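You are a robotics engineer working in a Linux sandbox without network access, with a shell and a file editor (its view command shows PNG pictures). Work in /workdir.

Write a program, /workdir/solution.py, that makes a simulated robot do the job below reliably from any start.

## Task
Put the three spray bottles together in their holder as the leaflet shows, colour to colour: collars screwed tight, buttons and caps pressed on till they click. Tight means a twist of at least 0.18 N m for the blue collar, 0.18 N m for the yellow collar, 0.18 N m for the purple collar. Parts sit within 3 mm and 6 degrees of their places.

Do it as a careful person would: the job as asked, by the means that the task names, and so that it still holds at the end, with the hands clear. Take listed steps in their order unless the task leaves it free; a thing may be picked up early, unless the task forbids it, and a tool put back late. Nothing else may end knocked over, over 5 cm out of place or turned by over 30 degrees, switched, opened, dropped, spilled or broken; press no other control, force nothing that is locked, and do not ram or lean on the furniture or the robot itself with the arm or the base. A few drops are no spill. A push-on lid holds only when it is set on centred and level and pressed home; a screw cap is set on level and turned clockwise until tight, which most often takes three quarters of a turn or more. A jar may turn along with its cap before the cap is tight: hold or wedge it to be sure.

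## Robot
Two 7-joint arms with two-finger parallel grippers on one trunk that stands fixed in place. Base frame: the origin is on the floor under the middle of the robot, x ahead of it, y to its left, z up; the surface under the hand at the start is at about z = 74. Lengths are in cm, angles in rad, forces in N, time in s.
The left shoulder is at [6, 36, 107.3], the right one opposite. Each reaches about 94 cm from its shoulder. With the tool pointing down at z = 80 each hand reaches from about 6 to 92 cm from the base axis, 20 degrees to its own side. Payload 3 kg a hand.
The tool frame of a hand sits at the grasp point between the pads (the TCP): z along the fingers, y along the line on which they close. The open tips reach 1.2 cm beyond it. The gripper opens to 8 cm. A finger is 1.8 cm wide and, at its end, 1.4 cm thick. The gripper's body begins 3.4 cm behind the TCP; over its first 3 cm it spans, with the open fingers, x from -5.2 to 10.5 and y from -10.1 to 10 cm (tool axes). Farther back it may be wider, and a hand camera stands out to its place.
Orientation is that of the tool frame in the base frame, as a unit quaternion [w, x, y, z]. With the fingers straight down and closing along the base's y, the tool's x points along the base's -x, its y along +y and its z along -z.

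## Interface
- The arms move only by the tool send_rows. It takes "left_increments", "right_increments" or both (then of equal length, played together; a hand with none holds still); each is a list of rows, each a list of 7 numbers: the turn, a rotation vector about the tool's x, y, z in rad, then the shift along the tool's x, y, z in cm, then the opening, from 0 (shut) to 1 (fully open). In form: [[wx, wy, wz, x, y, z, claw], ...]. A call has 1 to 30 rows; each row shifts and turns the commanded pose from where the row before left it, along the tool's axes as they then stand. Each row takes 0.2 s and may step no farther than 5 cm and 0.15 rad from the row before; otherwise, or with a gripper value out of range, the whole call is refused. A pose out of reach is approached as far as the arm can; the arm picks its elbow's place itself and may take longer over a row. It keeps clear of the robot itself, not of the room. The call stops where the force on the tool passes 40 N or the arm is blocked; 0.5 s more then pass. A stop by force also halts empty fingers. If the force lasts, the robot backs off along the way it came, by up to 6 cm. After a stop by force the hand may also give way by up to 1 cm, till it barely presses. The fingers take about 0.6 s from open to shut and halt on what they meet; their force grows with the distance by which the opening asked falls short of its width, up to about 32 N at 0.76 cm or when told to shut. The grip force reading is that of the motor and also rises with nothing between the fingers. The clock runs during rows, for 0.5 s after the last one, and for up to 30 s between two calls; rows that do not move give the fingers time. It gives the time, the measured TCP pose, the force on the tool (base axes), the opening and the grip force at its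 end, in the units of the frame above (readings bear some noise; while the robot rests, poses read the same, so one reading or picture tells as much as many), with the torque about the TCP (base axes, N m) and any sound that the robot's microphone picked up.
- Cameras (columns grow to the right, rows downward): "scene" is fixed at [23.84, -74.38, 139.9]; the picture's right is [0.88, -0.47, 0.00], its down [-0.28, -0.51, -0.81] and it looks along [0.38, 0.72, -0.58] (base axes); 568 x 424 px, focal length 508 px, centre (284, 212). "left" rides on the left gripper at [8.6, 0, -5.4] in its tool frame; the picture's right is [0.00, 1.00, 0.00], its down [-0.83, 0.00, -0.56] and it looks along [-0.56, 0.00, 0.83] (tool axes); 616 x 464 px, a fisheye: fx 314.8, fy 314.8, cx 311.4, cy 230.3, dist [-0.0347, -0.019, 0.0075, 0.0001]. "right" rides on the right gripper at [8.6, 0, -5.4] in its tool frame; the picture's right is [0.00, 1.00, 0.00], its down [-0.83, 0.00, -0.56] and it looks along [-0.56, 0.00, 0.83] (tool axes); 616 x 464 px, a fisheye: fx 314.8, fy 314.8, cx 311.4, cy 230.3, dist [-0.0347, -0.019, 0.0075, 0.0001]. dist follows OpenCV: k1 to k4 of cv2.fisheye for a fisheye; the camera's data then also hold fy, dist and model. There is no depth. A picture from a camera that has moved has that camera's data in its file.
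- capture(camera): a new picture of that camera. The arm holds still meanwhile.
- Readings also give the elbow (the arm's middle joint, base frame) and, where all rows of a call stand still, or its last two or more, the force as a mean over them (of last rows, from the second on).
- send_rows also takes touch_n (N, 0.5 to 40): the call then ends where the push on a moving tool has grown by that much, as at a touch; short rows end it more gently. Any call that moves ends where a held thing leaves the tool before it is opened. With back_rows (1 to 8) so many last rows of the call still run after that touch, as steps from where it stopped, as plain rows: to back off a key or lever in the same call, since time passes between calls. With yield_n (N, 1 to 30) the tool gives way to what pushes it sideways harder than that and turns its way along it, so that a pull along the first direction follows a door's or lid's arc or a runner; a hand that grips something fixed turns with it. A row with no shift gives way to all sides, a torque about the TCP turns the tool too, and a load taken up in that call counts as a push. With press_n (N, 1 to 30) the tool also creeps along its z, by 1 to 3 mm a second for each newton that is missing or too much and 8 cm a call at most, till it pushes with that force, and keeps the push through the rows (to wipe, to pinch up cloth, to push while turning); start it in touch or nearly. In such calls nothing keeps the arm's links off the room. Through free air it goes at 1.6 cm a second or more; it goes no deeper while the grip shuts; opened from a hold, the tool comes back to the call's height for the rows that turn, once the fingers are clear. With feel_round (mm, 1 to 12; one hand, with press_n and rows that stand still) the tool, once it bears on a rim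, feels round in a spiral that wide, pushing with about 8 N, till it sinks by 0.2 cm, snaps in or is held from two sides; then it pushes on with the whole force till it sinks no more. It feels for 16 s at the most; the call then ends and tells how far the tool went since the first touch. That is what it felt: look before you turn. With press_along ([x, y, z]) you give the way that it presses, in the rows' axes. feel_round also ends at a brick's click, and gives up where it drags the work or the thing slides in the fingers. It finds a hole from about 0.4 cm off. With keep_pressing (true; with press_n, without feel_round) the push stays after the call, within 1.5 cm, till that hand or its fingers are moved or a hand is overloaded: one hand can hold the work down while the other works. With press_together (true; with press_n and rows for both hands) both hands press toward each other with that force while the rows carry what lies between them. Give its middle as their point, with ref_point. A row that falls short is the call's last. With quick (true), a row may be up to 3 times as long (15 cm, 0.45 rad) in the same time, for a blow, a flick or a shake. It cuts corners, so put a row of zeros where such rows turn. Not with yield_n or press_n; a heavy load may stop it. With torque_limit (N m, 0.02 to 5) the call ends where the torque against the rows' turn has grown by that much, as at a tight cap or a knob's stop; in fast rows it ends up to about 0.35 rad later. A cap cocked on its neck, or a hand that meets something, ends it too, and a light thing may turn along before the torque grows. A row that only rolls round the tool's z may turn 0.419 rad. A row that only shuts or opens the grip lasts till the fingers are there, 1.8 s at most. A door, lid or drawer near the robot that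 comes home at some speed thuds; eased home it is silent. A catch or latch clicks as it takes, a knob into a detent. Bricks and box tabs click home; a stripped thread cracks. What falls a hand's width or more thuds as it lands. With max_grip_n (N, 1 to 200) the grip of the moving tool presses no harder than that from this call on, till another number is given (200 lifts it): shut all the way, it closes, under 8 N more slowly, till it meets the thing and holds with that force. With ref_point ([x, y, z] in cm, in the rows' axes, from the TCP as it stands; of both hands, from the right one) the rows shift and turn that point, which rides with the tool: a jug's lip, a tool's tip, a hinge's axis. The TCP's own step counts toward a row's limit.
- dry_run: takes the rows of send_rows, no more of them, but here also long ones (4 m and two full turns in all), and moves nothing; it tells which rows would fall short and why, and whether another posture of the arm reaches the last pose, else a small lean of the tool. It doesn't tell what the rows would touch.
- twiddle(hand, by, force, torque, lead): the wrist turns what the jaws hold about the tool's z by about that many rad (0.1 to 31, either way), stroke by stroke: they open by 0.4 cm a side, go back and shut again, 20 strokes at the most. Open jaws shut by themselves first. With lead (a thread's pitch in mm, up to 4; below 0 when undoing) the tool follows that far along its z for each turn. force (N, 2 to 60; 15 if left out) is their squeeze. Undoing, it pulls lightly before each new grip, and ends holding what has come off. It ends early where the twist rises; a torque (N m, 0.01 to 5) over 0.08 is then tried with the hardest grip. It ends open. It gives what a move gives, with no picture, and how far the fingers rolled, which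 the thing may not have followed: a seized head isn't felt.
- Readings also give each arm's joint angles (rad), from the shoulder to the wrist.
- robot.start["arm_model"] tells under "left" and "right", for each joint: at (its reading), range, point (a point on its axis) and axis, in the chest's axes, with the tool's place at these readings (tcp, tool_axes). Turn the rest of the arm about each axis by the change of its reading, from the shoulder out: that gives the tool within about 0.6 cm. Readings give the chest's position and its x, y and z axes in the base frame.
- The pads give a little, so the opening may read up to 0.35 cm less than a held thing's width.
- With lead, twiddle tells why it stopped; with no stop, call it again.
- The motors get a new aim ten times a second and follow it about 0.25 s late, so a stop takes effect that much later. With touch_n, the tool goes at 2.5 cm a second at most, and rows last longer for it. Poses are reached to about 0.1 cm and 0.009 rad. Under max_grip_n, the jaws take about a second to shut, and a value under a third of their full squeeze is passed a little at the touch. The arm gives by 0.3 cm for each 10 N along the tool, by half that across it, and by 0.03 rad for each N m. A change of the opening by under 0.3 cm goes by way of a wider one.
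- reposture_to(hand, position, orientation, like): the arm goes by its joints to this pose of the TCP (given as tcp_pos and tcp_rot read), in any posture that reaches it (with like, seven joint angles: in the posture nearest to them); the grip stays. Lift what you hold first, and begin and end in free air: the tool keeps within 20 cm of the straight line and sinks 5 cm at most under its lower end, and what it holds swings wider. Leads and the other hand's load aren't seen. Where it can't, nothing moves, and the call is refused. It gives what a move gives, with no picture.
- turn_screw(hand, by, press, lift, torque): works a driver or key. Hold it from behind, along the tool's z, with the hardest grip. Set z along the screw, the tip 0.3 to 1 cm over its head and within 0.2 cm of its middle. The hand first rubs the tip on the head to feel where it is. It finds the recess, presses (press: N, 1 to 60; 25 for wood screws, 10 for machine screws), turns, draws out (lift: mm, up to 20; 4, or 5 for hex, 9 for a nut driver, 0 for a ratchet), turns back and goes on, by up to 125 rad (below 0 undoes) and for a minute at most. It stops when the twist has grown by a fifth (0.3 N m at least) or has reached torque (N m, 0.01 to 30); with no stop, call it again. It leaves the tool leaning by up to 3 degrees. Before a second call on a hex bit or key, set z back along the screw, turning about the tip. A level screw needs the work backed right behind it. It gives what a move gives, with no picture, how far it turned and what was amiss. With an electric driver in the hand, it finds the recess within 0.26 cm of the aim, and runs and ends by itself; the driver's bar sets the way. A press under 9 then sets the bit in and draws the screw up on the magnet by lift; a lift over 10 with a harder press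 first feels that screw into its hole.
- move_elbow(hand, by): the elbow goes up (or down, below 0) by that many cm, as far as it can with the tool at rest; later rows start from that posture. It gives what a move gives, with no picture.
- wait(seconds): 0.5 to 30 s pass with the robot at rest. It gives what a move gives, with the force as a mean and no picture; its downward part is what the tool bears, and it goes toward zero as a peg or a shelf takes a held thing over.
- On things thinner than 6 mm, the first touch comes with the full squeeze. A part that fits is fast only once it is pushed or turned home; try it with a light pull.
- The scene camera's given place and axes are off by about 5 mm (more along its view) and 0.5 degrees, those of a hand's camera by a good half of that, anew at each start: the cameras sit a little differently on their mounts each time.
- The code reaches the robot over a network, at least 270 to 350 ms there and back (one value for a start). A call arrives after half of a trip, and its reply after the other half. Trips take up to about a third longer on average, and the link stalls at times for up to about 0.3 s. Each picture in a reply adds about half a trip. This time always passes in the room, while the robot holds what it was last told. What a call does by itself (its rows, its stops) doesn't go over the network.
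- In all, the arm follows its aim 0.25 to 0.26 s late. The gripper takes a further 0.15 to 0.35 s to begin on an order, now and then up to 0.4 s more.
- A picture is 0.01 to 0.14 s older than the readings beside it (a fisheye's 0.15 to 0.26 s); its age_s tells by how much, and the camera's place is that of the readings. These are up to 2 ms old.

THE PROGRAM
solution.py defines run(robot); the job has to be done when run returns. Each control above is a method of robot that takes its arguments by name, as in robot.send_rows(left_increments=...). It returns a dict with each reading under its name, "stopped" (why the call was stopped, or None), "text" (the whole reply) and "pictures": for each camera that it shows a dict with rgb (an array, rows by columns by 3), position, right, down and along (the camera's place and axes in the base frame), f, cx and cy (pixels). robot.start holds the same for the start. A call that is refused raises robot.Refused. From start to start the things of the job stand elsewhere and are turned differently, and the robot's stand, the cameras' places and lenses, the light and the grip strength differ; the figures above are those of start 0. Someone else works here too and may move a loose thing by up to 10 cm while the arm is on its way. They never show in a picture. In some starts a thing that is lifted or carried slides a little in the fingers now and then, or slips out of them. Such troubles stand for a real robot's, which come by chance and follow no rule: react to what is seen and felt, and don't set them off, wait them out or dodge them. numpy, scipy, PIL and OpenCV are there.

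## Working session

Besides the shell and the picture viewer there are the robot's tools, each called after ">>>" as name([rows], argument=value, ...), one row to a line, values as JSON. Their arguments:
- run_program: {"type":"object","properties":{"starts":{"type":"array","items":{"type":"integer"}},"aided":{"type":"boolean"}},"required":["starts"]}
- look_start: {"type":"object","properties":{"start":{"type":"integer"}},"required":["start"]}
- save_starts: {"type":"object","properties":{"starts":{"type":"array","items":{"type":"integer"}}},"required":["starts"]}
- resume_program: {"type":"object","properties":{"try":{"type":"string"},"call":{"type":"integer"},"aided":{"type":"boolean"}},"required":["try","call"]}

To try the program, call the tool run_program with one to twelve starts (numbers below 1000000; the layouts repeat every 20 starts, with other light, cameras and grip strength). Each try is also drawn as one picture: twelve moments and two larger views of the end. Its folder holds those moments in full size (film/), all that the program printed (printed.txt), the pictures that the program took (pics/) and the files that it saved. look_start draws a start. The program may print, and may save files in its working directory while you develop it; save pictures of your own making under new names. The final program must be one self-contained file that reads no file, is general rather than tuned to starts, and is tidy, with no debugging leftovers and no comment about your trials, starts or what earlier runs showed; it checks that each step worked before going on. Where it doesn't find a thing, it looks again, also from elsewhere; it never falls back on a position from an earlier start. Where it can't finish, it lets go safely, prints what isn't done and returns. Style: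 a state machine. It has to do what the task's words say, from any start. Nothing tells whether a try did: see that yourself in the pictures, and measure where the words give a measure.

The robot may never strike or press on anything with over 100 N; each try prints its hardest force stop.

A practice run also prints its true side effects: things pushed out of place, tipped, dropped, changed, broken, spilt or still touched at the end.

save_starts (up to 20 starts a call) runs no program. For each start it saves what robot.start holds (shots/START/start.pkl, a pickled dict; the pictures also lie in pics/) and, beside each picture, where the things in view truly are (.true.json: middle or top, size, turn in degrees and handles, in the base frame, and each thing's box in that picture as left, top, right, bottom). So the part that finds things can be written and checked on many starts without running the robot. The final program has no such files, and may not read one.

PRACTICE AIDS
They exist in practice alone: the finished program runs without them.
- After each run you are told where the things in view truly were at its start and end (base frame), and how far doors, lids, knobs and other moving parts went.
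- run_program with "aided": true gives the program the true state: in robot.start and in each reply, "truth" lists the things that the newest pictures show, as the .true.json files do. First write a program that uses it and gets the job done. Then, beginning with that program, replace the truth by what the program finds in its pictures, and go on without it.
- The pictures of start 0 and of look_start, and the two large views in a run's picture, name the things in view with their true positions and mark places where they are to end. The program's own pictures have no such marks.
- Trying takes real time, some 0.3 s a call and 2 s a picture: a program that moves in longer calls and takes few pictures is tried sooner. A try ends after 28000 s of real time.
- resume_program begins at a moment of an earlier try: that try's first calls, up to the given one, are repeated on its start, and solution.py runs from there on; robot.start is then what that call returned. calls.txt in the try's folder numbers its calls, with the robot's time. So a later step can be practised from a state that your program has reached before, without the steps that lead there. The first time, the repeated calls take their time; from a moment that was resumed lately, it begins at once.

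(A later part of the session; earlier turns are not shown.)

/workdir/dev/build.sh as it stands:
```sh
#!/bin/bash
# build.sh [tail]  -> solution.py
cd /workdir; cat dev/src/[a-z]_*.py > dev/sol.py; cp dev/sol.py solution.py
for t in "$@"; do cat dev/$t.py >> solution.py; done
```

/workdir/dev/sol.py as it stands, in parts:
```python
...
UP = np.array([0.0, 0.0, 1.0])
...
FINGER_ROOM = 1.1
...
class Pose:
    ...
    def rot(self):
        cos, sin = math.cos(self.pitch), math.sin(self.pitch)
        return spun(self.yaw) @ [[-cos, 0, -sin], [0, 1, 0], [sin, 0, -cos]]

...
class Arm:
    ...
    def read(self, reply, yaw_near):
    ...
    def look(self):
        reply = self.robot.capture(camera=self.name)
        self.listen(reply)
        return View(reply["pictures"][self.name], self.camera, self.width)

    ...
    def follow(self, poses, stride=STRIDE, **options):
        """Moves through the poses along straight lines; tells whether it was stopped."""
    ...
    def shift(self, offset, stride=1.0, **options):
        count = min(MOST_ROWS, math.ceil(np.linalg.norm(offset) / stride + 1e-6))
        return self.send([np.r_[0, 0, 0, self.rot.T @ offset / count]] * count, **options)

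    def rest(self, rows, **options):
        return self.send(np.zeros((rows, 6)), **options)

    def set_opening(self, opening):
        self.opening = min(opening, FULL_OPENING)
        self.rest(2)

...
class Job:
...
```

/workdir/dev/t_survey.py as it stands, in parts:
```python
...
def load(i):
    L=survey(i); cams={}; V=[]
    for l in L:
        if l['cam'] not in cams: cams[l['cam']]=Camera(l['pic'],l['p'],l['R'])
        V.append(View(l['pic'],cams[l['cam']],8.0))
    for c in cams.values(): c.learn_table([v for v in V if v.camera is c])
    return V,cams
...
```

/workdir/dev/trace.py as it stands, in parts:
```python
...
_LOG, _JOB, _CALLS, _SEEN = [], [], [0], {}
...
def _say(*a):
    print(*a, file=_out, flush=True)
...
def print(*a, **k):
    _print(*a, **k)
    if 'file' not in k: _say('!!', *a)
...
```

View /tmp/a.png

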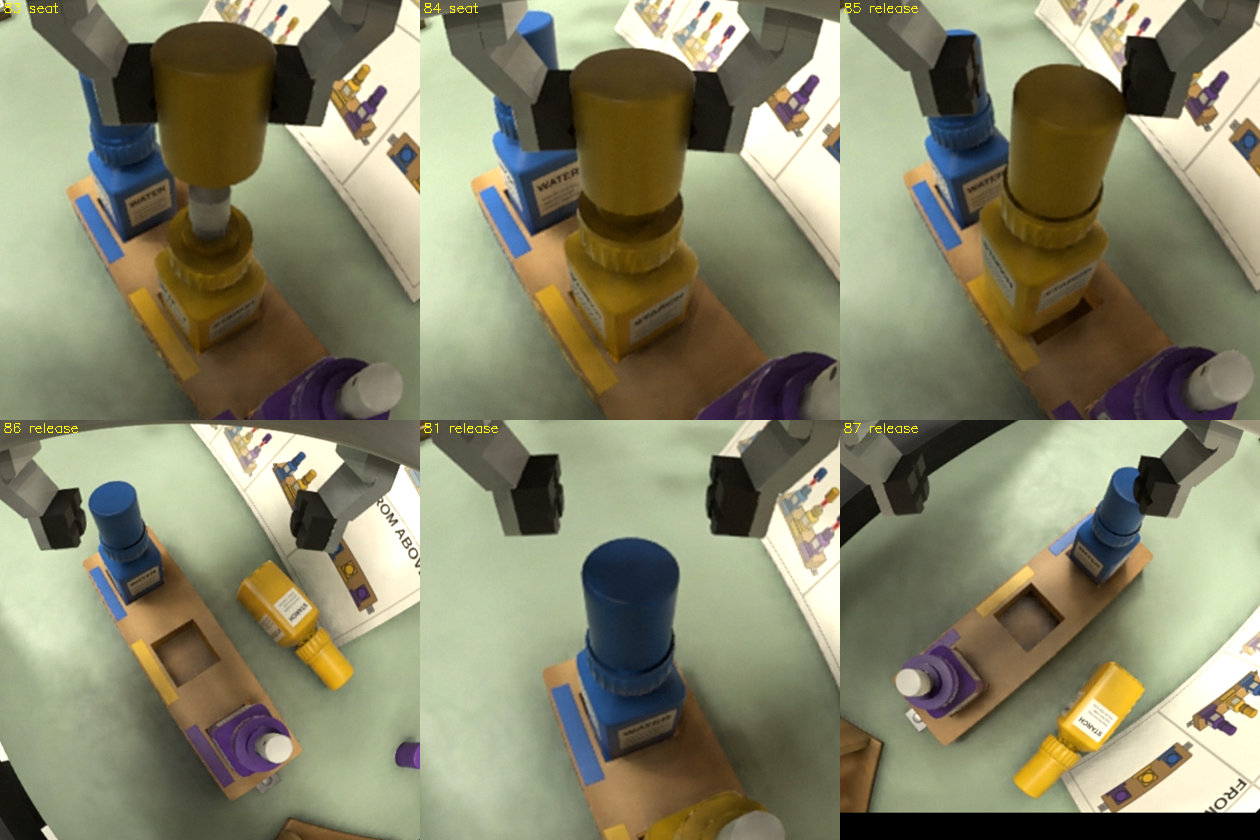

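```bash
cd /workdir; for r in 020_start36 025_start116; do echo == $r; n=$(grep -n "SEAT \[('cap', 'yellow')" runs/$r/trace.txt | head -1 | cut -d: -f1); sed -n "$n,+22p" runs/$r/trace.txt | cut -c1-200; done; echo; echo "snap lines before RELEASE of caps"; grep -h -B1 "^RELEASE \[('cap'" runs/0{24,25,28,29,30}_*/trace.txt | grep -v RELEASE | grep -v '^--' | sed -E 's/.*p=\[[^]]* ([0-9.]+) *\].*f=\[ *[-0-9.]+ +[-0-9.]+ +([-0-9.]+) *\].*q35=[^ ]* (.*)/\1 \2 \3/' | awk '{k=$3" "$4" "$5; c[k]++; if($3 ~ /touch/) print $1,$2 > "/tmp/touchsnap"} END{for(k in c) print c[k],k}'; cat /tmp/touchsnap | tr '\n' ';'
```

```text
== 020_start36
SEAT [('cap', 'yellow')] cpu 94
   look #103 call 358 TRUE [44.2, 3.1, 91.2] foot 89.3 yaw -139.0 tilt 0 DIN [-0.18 -0.02  0.03]
   held [44.22  3.13 89.33] tilt 0.024 off [ 0.15  0.16 -0.1 ] SLID sup [0.47, 0.49, 0.85, 0.92, 0.79, 0.91] dz 0.01
   sight_seat [43.9   2.99 84.5 ] err [-0.32 -0.14 -4.83]
   r359 t=877.1 n=5 p=[43.75  2.88 88.14] y=0.98 pt=-0.02 w=3.0 f=[ 0.7 -0.7 -0.1] mz=0.0 q35=0.5,-0.3 touch_n=4
   look #104 call 360 TRUE [43.8, 3.0, 87.3] foot 85.4 yaw -139.0 tilt 1 DIN [ 0.06  0.07 -0.03]
   held [43.89  2.98 85.47] tilt 0.001 off [-0.01 -0.03  0.  ]  sup [0.91, 0.91] dz -0.01
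   sight_seat [43.93  3.08 84.5 ] err [ 0.05  0.1  -0.97]
   r361 t=878.7 n=1 p=[43.78  2.98 88.16] y=0.98 pt=-0.02 w=3.0 f=[ 0.5  1.4 -0.2] mz=0.01 q35=0.5,-0.3 touch_n=4
   r362 t=880.9 n=7 p=[43.76  2.94 87.3 ] y=0.98 pt=-0.02 w=3.0 f=[-0.2 -1.8 -1.1] mz=-0.02 q35=0.5,-0.3 touch_n=8 heard: snap TOUCH
RELEASE [('cap', 'yellow')] cpu 94
   r363 t=882.5 n=2 p=[43.76  2.93 87.3 ] y=0.98 pt=-0.02 w=4.06 f=[ 0.6  0.9 -0.7] mz=0.01 q35=0.5,-0.3
   r364 t=883.9 n=3 p=[43.67  3.02 91.38] y=0.98 pt=-0.03 w=4.06 f=[0.3 0.3 0.4] mz=0.02 q35=0.6,-0.2
   look #105 call 365 TRUE [43.6, 3.4, 88.7] foot 86.6 yaw -141.0 tilt 8
   top_sits False yellow cap rise -0.03 tilt 0.027 sup 0.28
   r366 t=885.6 n=1 p=[43.7   3.08 93.91] y=0.98 pt=-0.02 w=4.06 f=[-0.2 -0.3  0.8] mz=0.0 q35=0.6,-0.1
   r367 t=887.2 n=4 p=[44.65  4.16 93.98] y=1.00 pt=0.30 w=7.99 f=[-0.1 -0.4  0.6] mz=-0.03 q35=0.5,-0.3
   MOVED {'name': 'spray pump', 'centre': [34.6, 8.0, 76.1], 'size': [2.3, 2.3, 10.8], 'yaw': -176.0, 'tilt': 90, 'foot_top_z': [74.5, 77.7]} [[41.8, -21.2, 80.9], [44.5, -25.9, 80.9], [47.3, -30.7, 8
   MOVED {'name': 'yellow bottle', 'centre': [34.8, 6.2, 76.1], 'size': [4.2, 4.2, 9.2], 'yaw': 94.0, 'tilt': 90, 'foot_top_z': [74.0, 78.2]} [[47.0, 30.6, 78.6], [43.7, 2.9, 84.0], [43.8, 3.0, 82.0]]
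   MOVED {'name': 'blue collar', 'centre': [30.0, 17.2, 75.1], 'size': [3.5, 3.5, 2.3], 'yaw': -63.0, 'tilt': 0, 'foot_top_z': [74.0, 76.3]} [[33.0, 13.4, 75.1]]
   MOVED {'name': 'spray button', 'centre': [34.2, 13.3, 76.1], 'size': [1.5, 1.5, 1.5], 'yaw': -176.0, 'tilt': 90, 'foot_top_z': [75.1, 77.2]} [[39.0, -4.9, 74.7], [37.7, 14.1, 74.7], [33.0, 7.1, 74.
   MOVED {'name': 'yellow collar', 'centre': [34.4, 10.7, 76.1], 'size': [3.5, 3.5, 2.3], 'yaw': 4.0, 'tilt': 90, 'foot_top_z': [73.6, 78.6]} [[35.1, 43.7, 75.1], [34.4, 45.1, 75.1], [43.7, 2.8, 89.7]
   MOVED {'name': 'yellow cap', 'centre': [34.2, 13.1, 76.1], 'size': [3.1, 3.1, 3.7], 'yaw': -176.0, 'tilt': 90, 'foot_top_z': [73.9, 78.3]} [[72.1, -18.2, 75.8], [44.2, 3.1, 91.2], [43.8, 3.0, 87.3]
== 025_start116
SEAT [('cap', 'yellow')] cpu 49
   look #87 call 360 TRUE [43.9, 2.8, 91.2] foot 89.4 yaw -139.0 tilt 0 DIN [ 0.05 -0.01 -0.02]
   held [43.89  2.82 89.36] tilt 0.004 off [-0.03 -0.03 -0.02] sup 0.90
   held [43.89  2.82 89.36] tilt 0.004 off [-0.03 -0.03 -0.02] sup 0.90
   sight_seat [43.84  3.   84.5 ] err [-0.05  0.17 -4.86]
   r361 t=944.7 n=5 p=[43.94  3.2  88.03] y=0.98 pt=0.00 w=2.96 f=[-0.7 -0.2  0.4] mz=-0.01 q35=0.1,-0.0 touch_n=4
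   look #88 call 362 TRUE [43.8, 3.1, 87.2] foot 85.4 yaw -139.0 tilt 0 DIN [ 0.11  0.06 -0.01]
   held [43.88  3.13 85.37] tilt 0.004 off [-0.03 -0.04 -0.02] sup 0.88
   sight_seat [43.83  2.99 84.5 ] err [-0.05 -0.14 -0.87]
   r363 t=946.6 n=1 p=[43.85  3.08 88.15] y=0.98 pt=0.02 w=2.96 f=[-0.4 -1.2  0.6] mz=0.0 q35=0.1,-0.0 touch_n=4
   align home 87.16
   r364 t=948.9 n=7 p=[43.79  3.03 87.23] y=0.98 pt=0.01 w=2.96 f=[ 1.4  0.7 -0.9] mz=-0.03 q35=0.1,-0.0 touch_n=8 heard: snap TOUCH
RELEASE [('cap', 'yellow')] cpu 49
   r365 t=950.7 n=2 p=[43.73  3.01 87.23] y=0.98 pt=0.01 w=4.03 f=[ 0.   0.2 -0.2] mz=0.01 q35=0.1,-0.0
   r366 t=952.2 n=3 p=[43.72  2.9  91.12] y=0.98 pt=0.01 w=4.03 f=[ 0.1 -0.2  0. ] mz=-0.03 q35=0.1,-0.0
   look #89 call 367 TRUE [43.7, 2.9, 86.4] foot 84.5 yaw -139.0 tilt 0
   top_sits True yellow cap rise 0.02 tilt 0.009 sup 0.84
CHOOSE [('cap', 'purple')] cpu 50
   fetching purple cap [ 58.67 -21.08  74.  ] cost 0.03 right yaw 1.11 pitch 0.0 home True at [ 58.67 -21.08  76.6 ]
APPROACH [('cap', 'purple')] cpu 50
   r368 t=954.1 n=1 p=[43.74  2.86 92.22] y=0.98 pt=0.01 w=4.03 f=[ 0.3  0.5 -0.2] mz=0.01 q35=0.1,-0.0
   r369 t=957.2 n=11 p=[ 58.68 -20.99  83.54] y=1.11 pt=-0.01 w=4.16 f=[ 0.2 -0.2  0. ] mz=0.03 q35=-0.1,0.1
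   look #90 call 370 TRUE [58.6, -21.1, 75.8] foot 74.0 yaw 81.0 tilt 0

snap lines before RELEASE of caps
1 press_n=25 stopped in
81 touch_n=8 heard: snap
54 press_n=12 heard: snap
1 press_n=12 feel_round=3 the
87.11 -0.1;87.08 -1.3;87.35 0.7;87.23 -0.1;87.19 1.4;87.23 -1.5;87.22 0.6;87.37 -0.5;87.22 -0.6;87.16 -0.7;87.29 0.1;87.37 -0.3;87.25 -0.5;87.17 0.1;87.05 -0.8;87.36 -0.6;87.13 -0.9;87.44 -1.4;87.13 0.3;87.34 -1.1;87.16 -1.1;87.15 -0.1;87.73 -1.3;88.53 -0.8;87.11 -0.7;89.11 -0.9;87.21 -0.2;87.31 -0.1;87.27 -0.9;87.17 0.2;87.1 -1.9;87.17 -0.6;87.23 -0.9;87.13 0.1;87.13 -0.4;87.44 -0.9;87.32 0.2;87.19 -0.5;87.18 -0.9;87.23 -0.7;87.02 -0.8;87.19 -1.3;87.12 -0.8;87.13 -0.9;87.42 0.5;87.22 -0.4;87.35 -1.;87.09 -0.2;88.46 -1.5;87.52 -1.;87.19 -0.3;87.11 -0.5;87.23 0.;87.24 -0.7;87.29 0.6;87.28 0.3;87.34 -0.1;87.2 -0.6;87.21 -0.7;87.16 -0.3;87.28 0.;87.16 -0.5;87.22 -0.5;87.34 -0.6;87.19 -0.9;87.2 -0.4;87.16 -0.6;87.13 0.9;87.19 0.6;87.22 -0.4;87.15 -0.4;87.3 -0.2;87.13 -1.5;87.19 -0.9;87.24 -0.5;87.38 0.;87.13 0.;87.18 -0.4;87.21 0.1;87.84 -0.6;87.14 -0.9;
```

```bash
cd /workdir; sed -n '354,362p' runs/030_start176/calls.txt | cut -c1-400; ls runs/030_start176/film; grep -n -A14 "SCREW \[('collar', 'yellow')" runs/030_start176/trace.txt | cut -c1-200;  grep -n -A14 "SCREW \[('collar', 'yellow')" runs/020_start36/trace.txt | cut -c1-200
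```

```text
354 921.4 s send_rows
355 924.4 s send_rows
356 931.2 s send_rows
357 932.6 s send_rows
358 933.0 s capture
359 936.0 s send_rows
360 936.4 s capture
361 939.1 s send_rows
362 940.7 s send_rows
00_0s.png
01_25s.png
02_51s.png
03_117s.png
04_154s.png
05_196s.png
06_254s.png
07_318s.png
08_396s.png
09_622s.png
10_818s.png
11_1008s.png
376:SCREW [('collar', 'yellow')] cpu 51
377-   screwing yellow collar [43.81  2.98 83.4 ] cost 0.00 left yaw -0.98 pitch 0.0 home True at [43.81  2.98 84.9 ]
378-   l223 t=564.0 n=1 p=[43.64  3.05 90.14] y=-0.79 pt=0.31 w=4.56 f=[ 1.  -0.4 -0.8] mz=-0.02 q35=0.6,-0.2
379-   l224 t=565.9 n=5 p=[43.8   2.96 88.39] y=-0.99 pt=-0.00 w=4.56 f=[-0.8 -0.2  0.8] mz=-0.01 q35=0.6,-0.2
380-   look #58 call 225 TRUE [43.7, 3.1, 84.5] foot 83.4 yaw 15.0 tilt 0
381-   l226 t=568.0 n=2 p=[43.81  2.96 88.41] y=-0.99 pt=-0.00 w=4.56 f=[-0.6  0.2  0.6] mz=-0.02 q35=0.6,-0.2
382-   l227 t=569.0 n=1 p=[43.82  2.96 88.41] y=-0.98 pt=-0.00 w=4.56 f=[ 0.2 -0.7 -0.1] mz=-0.01 q35=0.6,-0.2
383-   l228 t=571.2 n=4 p=[43.77  2.99 84.81] y=-0.99 pt=0.00 w=4.56 f=[ 0.2 -0.4 -0.1] mz=0.0 q35=0.5,-0.3 touch_n=4
384-   twiddle 229 t=621.5 p=[43.75  2.99 84.36] y=-3.51 w=5.17 fingers rolled: 12.27 strokes: 6 stopped: the twist at the wrist rose to the torque asked for
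385-   l230 t=623.2 n=2 p=[43.75  2.99 84.36] y=-3.51 pt=0.00 w=4.58 f=[ 0.5 -0.4  0.3] mz=0.0 q35=0.9,-0.7
386-   l231 t=628.0 n=20 p=[43.8   2.95 84.35] y=-0.98 pt=0.00 w=4.58 f=[-0.6  0.5  0.3] mz=0.01 q35=0.4,-0.3
387-   l232 t=629.1 n=1 p=[43.73  3.06 84.45] y=-0.98 pt=0.00 w=4.58 f=[ 0.3 -0.9 -0.3] mz=-0.01 q35=0.4,-0.3 touch_n=4
388-   l233 t=630.9 n=2 p=[43.73  3.05 84.44] y=-0.98 pt=0.00 w=3.44 f=[ 0.2  0.6 -0.4] mz=0.0 q35=0.4,-0.3
389-   l234 t=632.3 n=3 p=[43.74  3.05 84.44] y=-1.00 pt=0.00 w=3.44 f=[0.  0.2 0.1] mz=-0.03 q35=0.4,-0.3
390-   l235 t=633.8 n=3 p=[43.73  3.05 84.44] y=-1.02 pt=0.00 w=3.44 f=[-0.7  0.3  0.3] mz=0.0 q35=0.4,-0.3
472:SCREW [('collar', 'yellow')] cpu 90
473-   screwing yellow collar [43.8   2.89 83.4 ] cost 0.00 left yaw -0.99 pitch 0.0 home True at [43.8   2.89 84.9 ]
474-   l268 t=613.3 n=1 p=[43.7   2.95 91.14] y=-0.79 pt=0.34 w=4.49 f=[-0.3  0.2  0.4] mz=0.01 q35=0.3,-0.1
475-   l269 t=615.1 n=5 p=[43.82  2.96 88.37] y=-0.99 pt=0.00 w=4.57 f=[-0.7 -0.5 -0.2] mz=-0.02 q35=0.3,-0.1
476-   look #86 call 270 TRUE [43.7, 3.0, 84.5] foot 83.4 yaw 56.0 tilt 0
477-   l271 t=617.0 n=2 p=[43.79  2.99 88.25] y=-0.99 pt=0.00 w=4.57 f=[0.5 0.3 0.2] mz=0.04 q35=0.3,-0.1
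478-   l272 t=618.1 n=1 p=[43.84  2.95 88.3 ] y=-0.99 pt=-0.01 w=4.57 f=[ 0.9  0.5 -0.4] mz=0.0 q35=0.3,-0.1
479-   l273 t=620.2 n=4 p=[43.7   2.92 84.99] y=-0.99 pt=0.00 w=4.57 f=[-0.6  0.4 -0.2] mz=-0.02 q35=0.3,-0.1 touch_n=4
480-   twiddle 274 t=673.4 p=[43.76  2.97 84.59] y=-3.67 w=5.23 fingers rolled: 12.374 strokes: 6 stopped: the twist at the wrist rose to the torque asked for
481-   l275 t=674.8 n=2 p=[43.76  2.97 84.59] y=-3.67 pt=-0.01 w=4.56 f=[-0.8 -0.7  0.4] mz=-0.02 q35=0.8,-0.6
482-   l276 t=679.8 n=21 p=[43.74  2.99 84.6 ] y=-0.98 pt=-0.00 w=4.56 f=[-0.3 -0.1  0.1] mz=-0.01 q35=0.3,-0.2
483-   l277 t=680.8 n=1 p=[43.74  2.99 84.35] y=-0.99 pt=0.01 w=4.56 f=[-0.5  0.4  0.4] mz=0.02 q35=0.3,-0.2 touch_n=4
484-   l278 t=682.4 n=2 p=[43.74  2.98 84.36] y=-0.99 pt=0.01 w=3.36 f=[-1.4  0.7  0.5] mz=0.03 q35=0.3,-0.2
485-   l279 t=683.9 n=3 p=[43.71  2.96 84.38] y=-1.01 pt=0.00 w=3.36 f=[0.6 1.6 1.1] mz=0.03 q35=0.3,-0.2
486-   l280 t=685.3 n=3 p=[43.74  2.98 84.38] y=-1.03 pt=0.00 w=3.34 f=[ 0.5  0.8 -0.4] mz=0.07 q35=0.3,-0.2
```

```bash
cd /workdir; cat > dev/yellow.py <<'EOF'

# ---- practice harness: only the yellow bottle, with pictures round the cap's release
_map = Job.map
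def _map2(self):
    r = _map(self); self.steps = [s for s in self.steps if s[1] == 'yellow']; return r
Job.map = _map2
def _where(job, tag):
    job.arm.look(); _say('   WHERE', tag, [(t['name'], t['centre'], t['tilt']) for t in _LOG[-1]['truth'] if t['name'] in ('yellow bottle', 'yellow cap')])
_let_go = Job.let_go
def _let_go2(self, rise):
    if not (self.held and self.held.kind == 'cap'): return _let_go(self, rise)
    _where(self, 'snapped')
    self.arm.set_opening(max(self.arm.width + FINGER_ROOM, self.arm.opening)); self.held = None
    _where(self, 'opened')
    self.arm.shift(rise * UP, stride=2.0)
    _where(self, 'risen')
Job.let_go = _let_go2
EOF
dev/build.sh trace yellow
```

```text
(no output)
```

>>> run_program(starts=[176,36,196,216], aided=true)

```text
start 176: the program ran to its end; ended at 458 s after 194 calls; force stops 0; side effects: none; picture: runs/031_start176/film.png
truly, at the start (base frame, cm): blue bottle middle [39.1, 35.8, 78.6], turned 2.0 degrees; spray pump middle [41.8, -21.2, 80.9], turned -60.0 degrees; yellow bottle middle [47.0, 30.6, 78.6], turned 49.0 degrees; spray pump middle [44.5, -25.9, 80.9], turned -60.0 degrees; purple bottle middle [32.7, 23.5, 78.6], turned 106.0 degrees; spray pump middle [47.3, -30.7, 80.9], turned -60.0 degrees; blue collar middle [33.0, 13.4, 75.1], turned -89.0 degrees; spray button middle [39.0, -4.9, 74.7], turned 30.0 degrees; blue cap middle [64.3, -36.1, 75.8], turned -4.0 degrees; yellow collar middle [35.1, 43.7, 75.1], turned 71.0 degrees; spray button middle [37.7, 14.1, 74.7], turned -3.0 degrees; yellow cap middle [72.1, -18.2, 75.8], turned -150.0 degrees; purple collar middle [51.9, 45.1, 75.1], turned 79.0 degrees; spray button middle [33.0, 7.1, 74.7], turned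 36.0 degrees; purple cap middle [58.6, -21.1, 75.8], turned 81.0 degrees; spray leaflet middle [69.7, 14.2, 87.3], turned -101.0 degrees
truly, at the end (base frame, cm): blue bottle middle [39.1, 35.8, 78.6], turned 2.0 degrees; spray pump middle [43.8, 3.1, 81.2], turned -48.0 degrees; yellow bottle middle [43.8, 3.0, 79.4], turned 0.0 degrees; spray pump middle [44.5, -26.0, 80.9], turned -60.0 degrees; purple bottle middle [32.7, 23.5, 78.6], turned 106.0 degrees; spray pump middle [47.3, -30.8, 80.9], turned -60.0 degrees; blue collar middle [33.0, 13.4, 75.1], turned -89.0 degrees; spray button middle [66.8, -25.7, 74.7], turned 152.0 degrees; blue cap middle [64.3, -36.1, 75.8], turned -4.0 degrees; yellow collar middle [43.8, 3.0, 83.9], turned -57.0 degrees; spray button middle [37.7, 14.1, 74.7], turned -3.0 degrees; yellow cap middle [43.8, 3.0, 86.4], turned -139.0 degrees; purple collar middle [51.9, 45.1, 75.1], turned 79.0 degrees; spray button middle [43.8, 3.1, 86.6], turned 37.0 degrees; purple cap middle [58.6, -21.1, 75.8], turned 81.0 degrees; blue sock peg middle [51.4, 64.1, 78.8], turned -90.0 degrees
all three bottles are put together

start 36: the program ran to its end; ended at 421 s after 171 calls; force stops 0; side effects: none; picture: runs/031_start36/film.png
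truly, at the start (base frame, cm): blue bottle middle [39.1, 35.8, 78.6], turned 2.0 degrees; spray pump middle [41.8, -21.2, 80.9], turned -60.0 degrees; yellow bottle middle [47.0, 30.6, 78.6], turned 49.0 degrees; spray pump middle [44.5, -25.9, 80.9], turned -60.0 degrees; purple bottle middle [32.7, 23.5, 78.6], turned 106.0 degrees; spray pump middle [47.3, -30.7, 80.9], turned -60.0 degrees; blue collar middle [33.0, 13.4, 75.1], turned -89.0 degrees; spray button middle [39.0, -4.9, 74.7], turned 30.0 degrees; blue cap middle [64.3, -36.1, 75.8], turned -4.0 degrees; yellow collar middle [35.1, 43.7, 75.1], turned 71.0 degrees; spray button middle [37.7, 14.1, 74.7], turned -3.0 degrees; yellow cap middle [72.1, -18.2, 75.8], turned -150.0 degrees; purple collar middle [51.9, 45.1, 75.1], turned 79.0 degrees; spray button middle [33.0, 7.1, 74.7], turned 36.0 degrees; purple cap middle [58.6, -21.1, 75.8], turned 81.0 degrees; spray leaflet middle [69.7, 14.2, 87.3], turned -101.0 degrees
truly, at the end (base frame, cm): blue bottle middle [39.1, 35.8, 78.6], turned 2.0 degrees; spray pump middle [43.8, 3.1, 81.2], turned -44.0 degrees; yellow bottle middle [43.8, 3.0, 79.4], turned -1.0 degrees; spray pump middle [44.6, -26.0, 80.9], turned -60.0 degrees; purple bottle middle [32.7, 23.5, 78.6], turned 106.0 degrees; spray pump middle [47.3, -30.7, 80.9], turned -60.0 degrees; blue collar middle [33.0, 13.4, 75.1], turned -89.0 degrees; spray button middle [67.4, -25.8, 74.7], turned 61.0 degrees; blue cap middle [64.3, -36.1, 75.8], turned -4.0 degrees; yellow collar middle [43.8, 3.0, 83.9], turned -55.0 degrees; spray button middle [37.7, 14.1, 74.7], turned -3.0 degrees; yellow cap middle [43.8, 3.0, 86.4], turned -138.0 degrees; purple collar middle [51.9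, 45.1, 75.1], turned 79.0 degrees; spray button middle [43.8, 3.1, 86.6], turned 41.0 degrees; purple cap middle [58.6, -21.1, 75.8], turned 81.0 degrees; pump stand middle [44.5, -26.0, 78.8], turned -60.0 degrees
all three bottles are put together

start 196: the program ran to its end; ended at 426 s after 167 calls; force stops 0; side effects: none; picture: runs/031_start196/film.png
truly, at the start (base frame, cm): blue bottle middle [39.1, 35.8, 78.6], turned 2.0 degrees; spray pump middle [41.8, -21.2, 80.9], turned -60.0 degrees; yellow bottle middle [47.0, 30.6, 78.6], turned 49.0 degrees; spray pump middle [44.5, -25.9, 80.9], turned -60.0 degrees; purple bottle middle [32.7, 23.5, 78.6], turned 106.0 degrees; spray pump middle [47.3, -30.7, 80.9], turned -60.0 degrees; blue collar middle [33.0, 13.4, 75.1], turned -89.0 degrees; spray button middle [39.0, -4.9, 74.7], turned 30.0 degrees; blue cap middle [64.3, -36.1, 75.8], turned -4.0 degrees; yellow collar middle [35.1, 43.7, 75.1], turned 71.0 degrees; spray button middle [37.7, 14.1, 74.7], turned -3.0 degrees; yellow cap middle [72.1, -18.2, 75.8], turned -150.0 degrees; purple collar middle [51.9, 45.1, 75.1], turned 79.0 degrees; spray button middle [33.0, 7.1, 74.7], turned 36.0 degrees; purple cap middle [58.6, -21.1, 75.8], turned 81.0 degrees; spray leaflet middle [69.7, 14.2, 87.3], turned -101.0 degrees
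truly, at the end (base frame, cm): blue bottle middle [39.1, 35.8, 78.6], turned 2.0 degrees; spray pump middle [43.7, 3.0, 81.2], turned -48.0 degrees; yellow bottle middle [43.7, 2.9, 79.4], turned 0.0 degrees; spray pump middle [44.5, -25.9, 80.9], turned -60.0 degrees; purple bottle middle [32.7, 23.5, 78.6], turned 106.0 degrees; spray pump middle [47.3, -30.7, 80.9], turned -60.0 degrees; blue collar middle [33.0, 13.4, 75.1], turned -89.0 degrees; spray button middle [67.5, -25.7, 74.7], turned 56.0 degrees; blue cap middle [64.3, -36.1, 75.8], turned -4.0 degrees; yellow collar middle [43.7, 2.9, 83.9], turned -58.0 degrees; spray button middle [37.7, 14.1, 74.7], turned -3.0 degrees; yellow cap middle [43.7, 2.9, 86.4], turned -150.0 degrees; purple collar middle [51.9, 45.1, 75.1], turned 79.0 degrees; spray button middle [43.7, 3.0, 86.6], turned 38.0 degrees; purple cap middle [58.6, -21.1, 75.8], turned 81.0 degrees; blue sock peg middle [51.4, 64.1, 78.8], turned -90.0 degrees
all three bottles are put together

start 216: the program ran to its end; ended at 428 s after 179 calls; force stops 0; side effects: none; picture: runs/031_start216/film.png
truly, at the start (base frame, cm): blue bottle middle [39.1, 35.8, 78.6], turned 2.0 degrees; spray pump middle [41.8, -21.2, 80.9], turned -60.0 degrees; yellow bottle middle [47.0, 30.6, 78.6], turned 49.0 degrees; spray pump middle [44.5, -25.9, 80.9], turned -60.0 degrees; purple bottle middle [32.7, 23.5, 78.6], turned 106.0 degrees; spray pump middle [47.3, -30.7, 80.9], turned -60.0 degrees; blue collar middle [33.0, 13.4, 75.1], turned -89.0 degrees; spray button middle [39.0, -4.9, 74.7], turned 30.0 degrees; blue cap middle [64.3, -36.1, 75.8], turned -4.0 degrees; yellow collar middle [35.1, 43.7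, 75.1], turned 71.0 degrees; spray button middle [37.7, 14.1, 74.7], turned -3.0 degrees; yellow cap middle [72.1, -18.2, 75.8], turned -150.0 degrees; purple collar middle [51.9, 45.1, 75.1], turned 79.0 degrees; spray button middle [33.0, 7.1, 74.7], turned 36.0 degrees; purple cap middle [58.6, -21.1, 75.8], turned 81.0 degrees; blue sock peg middle [51.4, 64.1, 78.8], turned -90.0 degrees
truly, at the end (base frame, cm): blue bottle middle [39.1, 35.8, 78.6], turned 2.0 degrees; spray pump middle [43.7, 3.0, 81.2], turned -46.0 degrees; yellow bottle middle [43.8, 3.0, 79.4], turned -2.0 degrees; spray pump middle [44.5, -25.9, 80.9], turned -60.0 degrees; purple bottle middle [32.7, 23.5, 78.6], turned 106.0 degrees; spray pump middle [47.3, -30.7, 80.9], turned -60.0 degrees; blue collar middle [33.0, 13.4, 75.1], turned -89.0 degrees; spray button middle [64.9, -25.3, 74.7], turned 129.0 degrees; blue cap middle [64.3, -36.1, 75.8], turned -4.0 degrees; yellow collar middle [43.8, 3.0, 83.9], turned -58.0 degrees; spray button middle [37.7, 14.1, 74.7], turned -3.0 degrees; yellow cap middle [43.8, 3.0, 86.4], turned -173.0 degrees; purple collar middle [51.9, 45.1, 75.1], turned 79.0 degrees; spray button middle [43.7, 3.0, 86.6], turned 36.0 degrees; purple cap middle [58.6, -21.1, 75.8], turned 81.0 degrees; blue sock peg middle [51.4, 64.1, 78.8], turned -90.0 degrees
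all three bottles are put together
```

```bash
cd /workdir; cat > dev/yellow.py <<'EOF'

# ---- practice harness: only the yellow bottle, then its release many times over
_map = Job.map
def _map2(self):
    r = _map(self); self.steps = [s for s in self.steps if s[1] == 'yellow']; return r
Job.map = _map2
def _where(job, tag):
    job.arm.look(); ts = [(t['name'], t['centre'], t['yaw'], t['tilt']) for t in _LOG[-1]['truth'] if t['name'] in ('yellow bottle', 'yellow cap')]
    _say('   WHERE', tag, ts); return any(t[1][2] > 86.6 or t[3] > 3 for t in ts)
_let_go = Job.let_go
def _let_go2(self, rise):
    if not (self.held and self.held.kind == 'cap'): return _let_go(self, rise)
    arm, rng = self.arm, np.random.default_rng(1); grip = replace(arm.pose, pos=np.r_[arm.pose.pos[:2], 87.12])
    _let_go(self, rise)
    for i in range(45):
        if _where(self, i): print('JUMPED', i); break
        arm.follow([replace(grip, pos=grip.pos + np.r_[rng.normal(0, 0.05, 2), 0])], stride=1.0)
        arm.set_opening(0.0); arm.shift(rng.uniform(0.1, 0.3) * UP)
        _let_go(self, rise)
Job.let_go = _let_go2
EOF
dev/build.sh trace yellow; python - <<'EOF'
import pickle
for r in ('020_start36','025_start116','030_start176'):
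    L=pickle.load(open(f'/workdir/runs/{r}/log.pkl','rb')); last=None
    for l in L:
        for t in l['truth'] or []:
            if t['name']=='yellow bottle' and t['centre'][2]<82.0 and abs(t['centre'][1]-3)<.5:
                k=(t['centre'],t['yaw'],t['tilt'])
                if k!=last: print(r,l['call'],l['tag'],k); last=k
EOF
```

```text
020_start36 162 release ([43.8, 3.0, 79.4], 0.0, 0)
020_start36 262 seat ([43.7, 3.0, 79.4], 0.0, 0)
020_start36 286 screw ([43.8, 3.0, 79.4], -1.0, 0)
020_start36 334 release ([43.9, 3.1, 79.4], 0.0, 0)
020_start36 365 release ([44.3, 2.8, 81.8], -2.0, 8)
025_start116 99 release ([43.8, 2.9, 79.4], 0.0, 0)
025_start116 221 seat ([43.7, 3.0, 79.4], 0.0, 0)
025_start116 245 screw ([43.8, 3.0, 79.4], -2.0, 0)
025_start116 315 release ([43.8, 3.0, 79.4], 1.0, 0)
025_start116 367 release ([43.7, 2.9, 79.4], 0.0, 0)
030_start176 103 release ([43.7, 3.0, 79.4], 0.0, 0)
030_start176 153 release ([43.8, 3.0, 79.4], 0.0, 0)
030_start176 222 release ([43.7, 3.1, 79.4], 0.0, 0)
030_start176 240 screw ([43.8, 3.0, 79.4], -2.0, 0)
030_start176 309 release ([43.8, 3.0, 79.4], 0.0, 0)
030_start176 359 release ([43.4, 3.3, 81.8], 0.0, 6)
```

>>> run_program(starts=[176,36], aided=true)

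```text
start 176: the program ran to its end; ended at 499 s after 213 calls; force stops 0; side effects: none; picture: runs/032_start176/film.png
truly, at the start (base frame, cm): blue bottle middle [39.1, 35.8, 78.6], turned 2.0 degrees; spray pump middle [41.8, -21.2, 80.9], turned -60.0 degrees; yellow bottle middle [47.0, 30.6, 78.6], turned 49.0 degrees; spray pump middle [44.5, -25.9, 80.9], turned -60.0 degrees; purple bottle middle [32.7, 23.5, 78.6], turned 106.0 degrees; spray pump middle [47.3, -30.7, 80.9], turned -60.0 degrees; blue collar middle [33.0, 13.4, 75.1], turned -89.0 degrees; spray button middle [39.0, -4.9, 74.7], turned 30.0 degrees; blue cap middle [64.3, -36.1, 75.8], turned -4.0 degrees; yellow collar middle [35.1, 43.7, 75.1], turned 71.0 degrees; spray button middle [37.7, 14.1, 74.7], turned -3.0 degrees; yellow cap middle [72.1, -18.2, 75.8], turned -150.0 degrees; purple collar middle [51.9, 45.1, 75.1], turned 79.0 degrees; spray button middle [33.0, 7.1, 74.7], turned 36.0 degrees; purple cap middle [58.6, -21.1, 75.8], turned 81.0 degrees; spray leaflet middle [69.7, 14.2, 87.3], turned -101.0 degrees
truly, at the end (base frame, cm): blue bottle middle [39.1, 35.8, 78.6], turned 2.0 degrees; spray pump middle [54.4, -0.3, 76.0], turned 167.0 degrees; yellow bottle middle [54.8, 1.5, 76.1], turned 167.0 degrees; spray pump middle [44.6, -25.9, 80.9], turned -61.0 degrees; purple bottle middle [32.7, 23.5, 78.6], turned 106.0 degrees; spray pump middle [47.3, -30.7, 80.9], turned -61.0 degrees; blue collar middle [33.0, 13.4, 75.1], turned -89.0 degrees; spray button middle [67.6, -25.8, 74.7], turned 61.0 degrees; blue cap middle [64.3, -36.1, 75.8], turned -4.0 degrees; yellow collar middle [53.8, -3.0, 76.1], turned 167.0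 degrees; spray button middle [37.7, 14.1, 74.7], turned -3.0 degrees; yellow cap middle [53.2, -5.3, 76.1], turned -13.0 degrees; purple collar middle [51.9, 45.1, 75.1], turned 79.0 degrees; spray button middle [53.1, -5.5, 76.0], turned 167.0 degrees; purple cap middle [58.6, -21.1, 75.8], turned 81.0 degrees; blue sock peg middle [51.4, 64.1, 78.8], turned -90.0 degrees
carry: the yellow collar has left the fingers
JUMPED 2
not done: cap of the yellow bottle: it clicked, but is not seen in its place

start 36: the program ran to its end; ended at 519 s after 235 calls; force stops 0; side effects: none; picture: runs/032_start36/film.png
truly, at the start (base frame, cm): blue bottle middle [39.1, 35.8, 78.6], turned 2.0 degrees; spray pump middle [41.8, -21.2, 80.9], turned -60.0 degrees; yellow bottle middle [47.0, 30.6, 78.6], turned 49.0 degrees; spray pump middle [44.5, -25.9, 80.9], turned -60.0 degrees; purple bottle middle [32.7, 23.5, 78.6], turned 106.0 degrees; spray pump middle [47.3, -30.7, 80.9], turned -60.0 degrees; blue collar middle [33.0, 13.4, 75.1], turned -89.0 degrees; spray button middle [39.0, -4.9, 74.7], turned 30.0 degrees; blue cap middle [64.3, -36.1, 75.8], turned -4.0 degrees; yellow collar middle [35.1, 43.7, 75.1], turned 71.0 degrees; spray button middle [37.7, 14.1, 74.7], turned -3.0 degrees; yellow cap middle [72.1, -18.2, 75.8], turned -150.0 degrees; purple collar middle [51.9, 45.1, 75.1], turned 79.0 degrees; spray button middle [33.0, 7.1, 74.7], turned 36.0 degrees; purple cap middle [58.6, -21.1, 75.8], turned 81.0 degrees; spray leaflet middle [69.7, 14.2, 87.3], turned -101.0 degrees
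truly, at the end (base frame, cm): blue bottle middle [39.1, 35.8, 78.6], turned 2.0 degrees; spray pump middle [37.0, 3.0, 78.2], turned -117.0 degrees; yellow bottle middle [38.6, 2.7, 78.9], turned 180.0 degrees; spray pump middle [44.6, -26.0, 80.9], turned -60.0 degrees; purple bottle middle [32.7, 23.5, 78.6], turned 106.0 degrees; spray pump middle [47.3, -30.7, 80.9], turned -60.0 degrees; blue collar middle [33.0, 13.4, 75.1], turned -89.0 degrees; spray button middle [65.2, -27.8, 74.7], turned 81.0 degrees; blue cap middle [64.3, -36.1, 75.8], turned -4.0 degrees; yellow collar middle [34.5, 3.3, 77.1], turned -112.0 degrees; spray button middle [37.7, 14.1, 74.7], turned -3.0 degrees; yellow cap middle [32.2, 3.6, 76.1], turned -73.0 degrees; purple collar middle [51.9, 45.1, 75.1], turned 79.0 degrees; spray button middle [32.1, 3.7, 76.0], turned 111.0 degrees; purple cap middle [58.6, -21.1, 75.8], turned 81.0 degrees; pump stand middle [44.6, -26.0, 78.8], turned -60.0 degrees
JUMPED 8
not done: cap of the yellow bottle: it clicked, but is not seen in its place
```

```bash
cd /workdir; grep -B12 -A1 "JUMPED" runs/032_start176/trace.txt | cut -c1-200; grep -B7 "JUMPED" runs/032_start36/trace.txt | cut -c1-200;  grep "WHERE" runs/032_start36/trace.txt | cut -c1-200
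python - <<'EOF'
s=open('/workdir/dev/yellow.py').read()
s=s.replace("arm.shift(rng.uniform(0.1, 0.3) * UP)\n","arm.shift(rng.uniform(0.1, 0.3) * UP); arm.rest(4, press_n=6, press_along=(arm.rot.T @ -UP).tolist())\n")
s=s.replace("    _let_go(self, rise)\n    for i","    arm.rest(4, press_n=6, press_along=(arm.rot.T @ -UP).tolist()); _let_go(self, rise)\n    for i")
open('/workdir/dev/yellow_b.py','w').write(s)
EOF
dev/build.sh trace yellow_b
```

```text
   r194 t=471.9 n=1 p=[43.69  3.   87.13] y=0.97 pt=0.00 w=2.97 f=[ 0.7 -1.1 -0.9] mz=0.04 q35=0.2,-0.1
   r195 t=473.7 n=2 p=[43.7   2.98 87.23] y=0.97 pt=0.00 w=4.07 f=[0.1 0.9 0.2] mz=0.02 q35=0.2,-0.1
   r196 t=475.2 n=3 p=[43.75  2.89 91.18] y=0.97 pt=0.00 w=4.07 f=[ 0.6 -0.3  0.2] mz=0.0 q35=0.2,-0.1
   look #52 call 197 TRUE [43.8, 3.0, 86.4] foot 84.5 yaw -140.0 tilt 0
   WHERE 1 [('yellow bottle', [43.8, 3.0, 79.4], 0.0, 0), ('yellow cap', [43.8, 3.0, 86.4], -140.0, 0)]
   r198 t=477.6 n=5 p=[43.73  3.15 87.23] y=0.97 pt=0.01 w=4.07 f=[-0.3 -0.1  1.2] mz=-0.01 q35=0.2,-0.1
   r199 t=479.2 n=2 p=[43.74  3.14 87.25] y=0.97 pt=0.00 w=2.99 f=[ 0.3  0.9 -0.2] mz=0.01 q35=0.2,-0.1
   r200 t=480.2 n=1 p=[43.75  3.12 87.36] y=0.97 pt=0.00 w=2.99 f=[ 0.6  0.6 -0.1] mz=-0.02 q35=0.2,-0.1
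   r201 t=481.9 n=2 p=[43.76  3.13 87.36] y=0.97 pt=0.00 w=4.07 f=[ 0.  -0.3 -0.6] mz=-0.03 q35=0.2,-0.1
   r202 t=483.3 n=3 p=[43.59  3.15 91.32] y=0.97 pt=0.00 w=4.08 f=[0.9 0.  0.1] mz=0.01 q35=0.2,-0.1
   look #53 call 203 TRUE [43.8, 2.9, 88.7] foot 86.6 yaw -143.0 tilt 9
   WHERE 2 [('yellow bottle', [43.0, 3.7, 81.8], -3.0, 9), ('yellow cap', [43.8, 2.9, 88.7], -143.0, 9)]
!! JUMPED 2
   look #54 call 204 TRUE [43.8, 2.9, 88.7] foot 86.6 yaw -143.0 tilt 9
   r219 t=497.9 n=5 p=[43.68  3.19 87.  ] y=0.99 pt=-0.00 w=4.07 f=[-0.2  0.   0.1] mz=0.03 q35=0.4,-0.2
   r220 t=499.5 n=2 p=[43.7   3.21 87.07] y=0.99 pt=-0.01 w=3.0 f=[ 0.2 -0.2  1. ] mz=-0.01 q35=0.4,-0.2
   r221 t=500.5 n=1 p=[43.7   3.17 87.38] y=0.99 pt=-0.00 w=3.0 f=[ 0.5 -0.1 -1.2] mz=-0.01 q35=0.4,-0.2
   r222 t=501.9 n=2 p=[43.71  3.18 87.37] y=0.99 pt=-0.00 w=4.07 f=[ 0.   0.7 -0.3] mz=-0.02 q35=0.4,-0.2
   r223 t=503.3 n=3 p=[43.68  3.14 91.37] y=0.99 pt=-0.01 w=4.07 f=[-0.4 -0.5 -0.1] mz=0.01 q35=0.4,-0.2
   look #52 call 224 TRUE [42.8, 2.6, 88.5] foot 86.3 yaw -144.0 tilt 9
   WHERE 8 [('yellow bottle', [43.8, 2.7, 81.6], -7.0, 9), ('yellow cap', [42.8, 2.6, 88.5], -144.0, 9)]
!! JUMPED 8
   WHERE 0 [('yellow bottle', [43.8, 3.0, 79.4], -1.0, 0), ('yellow cap', [43.8, 3.0, 86.4], -138.0, 0)]
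   WHERE 1 [('yellow bottle', [43.8, 3.0, 79.4], -1.0, 0), ('yellow cap', [43.8, 3.0, 86.4], -139.0, 0)]
   WHERE 2 [('yellow bottle', [43.8, 3.0, 79.4], -1.0, 0), ('yellow cap', [43.8, 3.0, 86.4], -138.0, 0)]
   WHERE 3 [('yellow bottle', [43.8, 3.0, 79.4], 0.0, 0), ('yellow cap', [43.8, 3.0, 86.4], -137.0, 0)]
   WHERE 4 [('yellow bottle', [43.8, 3.0, 79.4], 0.0, 0), ('yellow cap', [43.8, 3.0, 86.4], -137.0, 0)]
   WHERE 5 [('yellow bottle', [43.8, 3.0, 79.4], 0.0, 0), ('yellow cap', [43.8, 3.0, 86.4], -137.0, 0)]
   WHERE 6 [('yellow bottle', [43.9, 3.0, 79.4], 0.0, 0), ('yellow cap', [43.8, 3.0, 86.4], -137.0, 0)]
   WHERE 7 [('yellow bottle', [43.8, 3.0, 79.4], 0.0, 0), ('yellow cap', [43.8, 3.0, 86.4], -137.0, 0)]
   WHERE 8 [('yellow bottle', [43.8, 2.7, 81.6], -7.0, 9), ('yellow cap', [42.8, 2.6, 88.5], -144.0, 9)]
```

>>> run_program(starts=[176,36], aided=true)

```text
start 176: the program ran to its end; ended at 909 s after 507 calls; force stops 0; side effects: none; picture: runs/033_start176/film.png
truly, at the start (base frame, cm): blue bottle middle [39.1, 35.8, 78.6], turned 2.0 degrees; spray pump middle [41.8, -21.2, 80.9], turned -60.0 degrees; yellow bottle middle [47.0, 30.6, 78.6], turned 49.0 degrees; spray pump middle [44.5, -25.9, 80.9], turned -60.0 degrees; purple bottle middle [32.7, 23.5, 78.6], turned 106.0 degrees; spray pump middle [47.3, -30.7, 80.9], turned -60.0 degrees; blue collar middle [33.0, 13.4, 75.1], turned -89.0 degrees; spray button middle [39.0, -4.9, 74.7], turned 30.0 degrees; blue cap middle [64.3, -36.1, 75.8], turned -4.0 degrees; yellow collar middle [35.1, 43.7, 75.1], turned 71.0 degrees; spray button middle [37.7, 14.1, 74.7], turned -3.0 degrees; yellow cap middle [72.1, -18.2, 75.8], turned -150.0 degrees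; purple collar middle [51.9, 45.1, 75.1], turned 79.0 degrees; spray button middle [33.0, 7.1, 74.7], turned 36.0 degrees; purple cap middle [58.6, -21.1, 75.8], turned 81.0 degrees; spray leaflet middle [69.7, 14.2, 87.3], turned -101.0 degrees
truly, at the end (base frame, cm): blue bottle middle [39.1, 35.8, 78.6], turned 2.0 degrees; spray pump middle [43.8, 3.1, 81.2], turned -49.0 degrees; yellow bottle middle [43.9, 3.1, 79.4], turned 0.0 degrees; spray pump middle [44.6, -26.0, 80.9], turned -60.0 degrees; purple bottle middle [32.7, 23.5, 78.6], turned 106.0 degrees; spray pump middle [47.3, -30.7, 80.9], turned -60.0 degrees; blue collar middle [33.0, 13.4, 75.1], turned -89.0 degrees; spray button middle [67.0, -25.9, 74.7], turned 129.0 degrees; blue cap middle [64.3, -36.1, 75.8], turned -4.0 degrees; yellow collar middle [43.9, 3.1, 83.9], turned -57.0 degrees; spray button middle [37.7, 14.1, 74.7], turned -3.0 degrees; yellow cap middle [43.9, 3.1, 86.4], turned -139.0 degrees; purple collar middle [51.9, 45.1, 75.1], turned 79.0 degrees; spray button middle [43.8, 3.1, 86.6], turned 37.0 degrees; purple cap middle [58.6, -21.1, 75.8], turned 81.0 degrees; blue sock peg middle [51.4, 64.1, 78.8], turned -90.0 degrees
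all three bottles are put together

start 36: the program ran to its end; ended at 970 s after 529 calls; force stops 0; side effects: none; picture: runs/033_start36/film.png
truly, at the start (base frame, cm): blue bottle middle [39.1, 35.8, 78.6], turned 2.0 degrees; spray pump middle [41.8, -21.2, 80.9], turned -60.0 degrees; yellow bottle middle [47.0, 30.6, 78.6], turned 49.0 degrees; spray pump middle [44.5, -25.9, 80.9], turned -60.0 degrees; purple bottle middle [32.7, 23.5, 78.6], turned 106.0 degrees; spray pump middle [47.3, -30.7, 80.9], turned -60.0 degrees; blue collar middle [33.0, 13.4, 75.1], turned -89.0 degrees; spray button middle [39.0, -4.9, 74.7], turned 30.0 degrees; blue cap middle [64.3, -36.1, 75.8], turned -4.0 degrees; yellow collar middle [35.1, 43.7, 75.1], turned 71.0 degrees; spray button middle [37.7, 14.1, 74.7], turned -3.0 degrees; yellow cap middle [72.1, -18.2, 75.8], turned -150.0 degrees; purple collar middle [51.9, 45.1, 75.1], turned 79.0 degrees; spray button middle [33.0, 7.1, 74.7], turned 36.0 degrees; purple cap middle [58.6, -21.1, 75.8], turned 81.0 degrees; spray leaflet middle [69.7, 14.2, 87.3], turned -101.0 degrees
truly, at the end (base frame, cm): blue bottle middle [39.1, 35.8, 78.6], turned 2.0 degrees; spray pump middle [43.8, 3.1, 81.2], turned -47.0 degrees; yellow bottle middle [43.9, 3.1, 79.4], turned 0.0 degrees; spray pump middle [44.6, -26.0, 80.9], turned -60.0 degrees; purple bottle middle [32.7, 23.5, 78.6], turned 106.0 degrees; spray pump middle [47.3, -30.7, 80.9], turned -60.0 degrees; blue collar middle [33.0, 13.4, 75.1], turned -89.0 degrees; spray button middle [67.6, -26.0, 74.7], turned 60.0 degrees; blue cap middle [64.3, -36.1, 75.8], turned -4.0 degrees; yellow collar middle [43.9, 3.1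, 83.9], turned -56.0 degrees; spray button middle [37.7, 14.1, 74.7], turned -3.0 degrees; yellow cap middle [43.9, 3.1, 86.4], turned -138.0 degrees; purple collar middle [51.9, 45.1, 75.1], turned 79.0 degrees; spray button middle [43.8, 3.1, 86.6], turned 38.0 degrees; purple cap middle [58.6, -21.1, 75.8], turned 81.0 degrees; pump stand middle [44.6, -26.0, 78.8], turned -60.0 degrees
carry: the yellow bottle has left the fingers
all three bottles are put together
```

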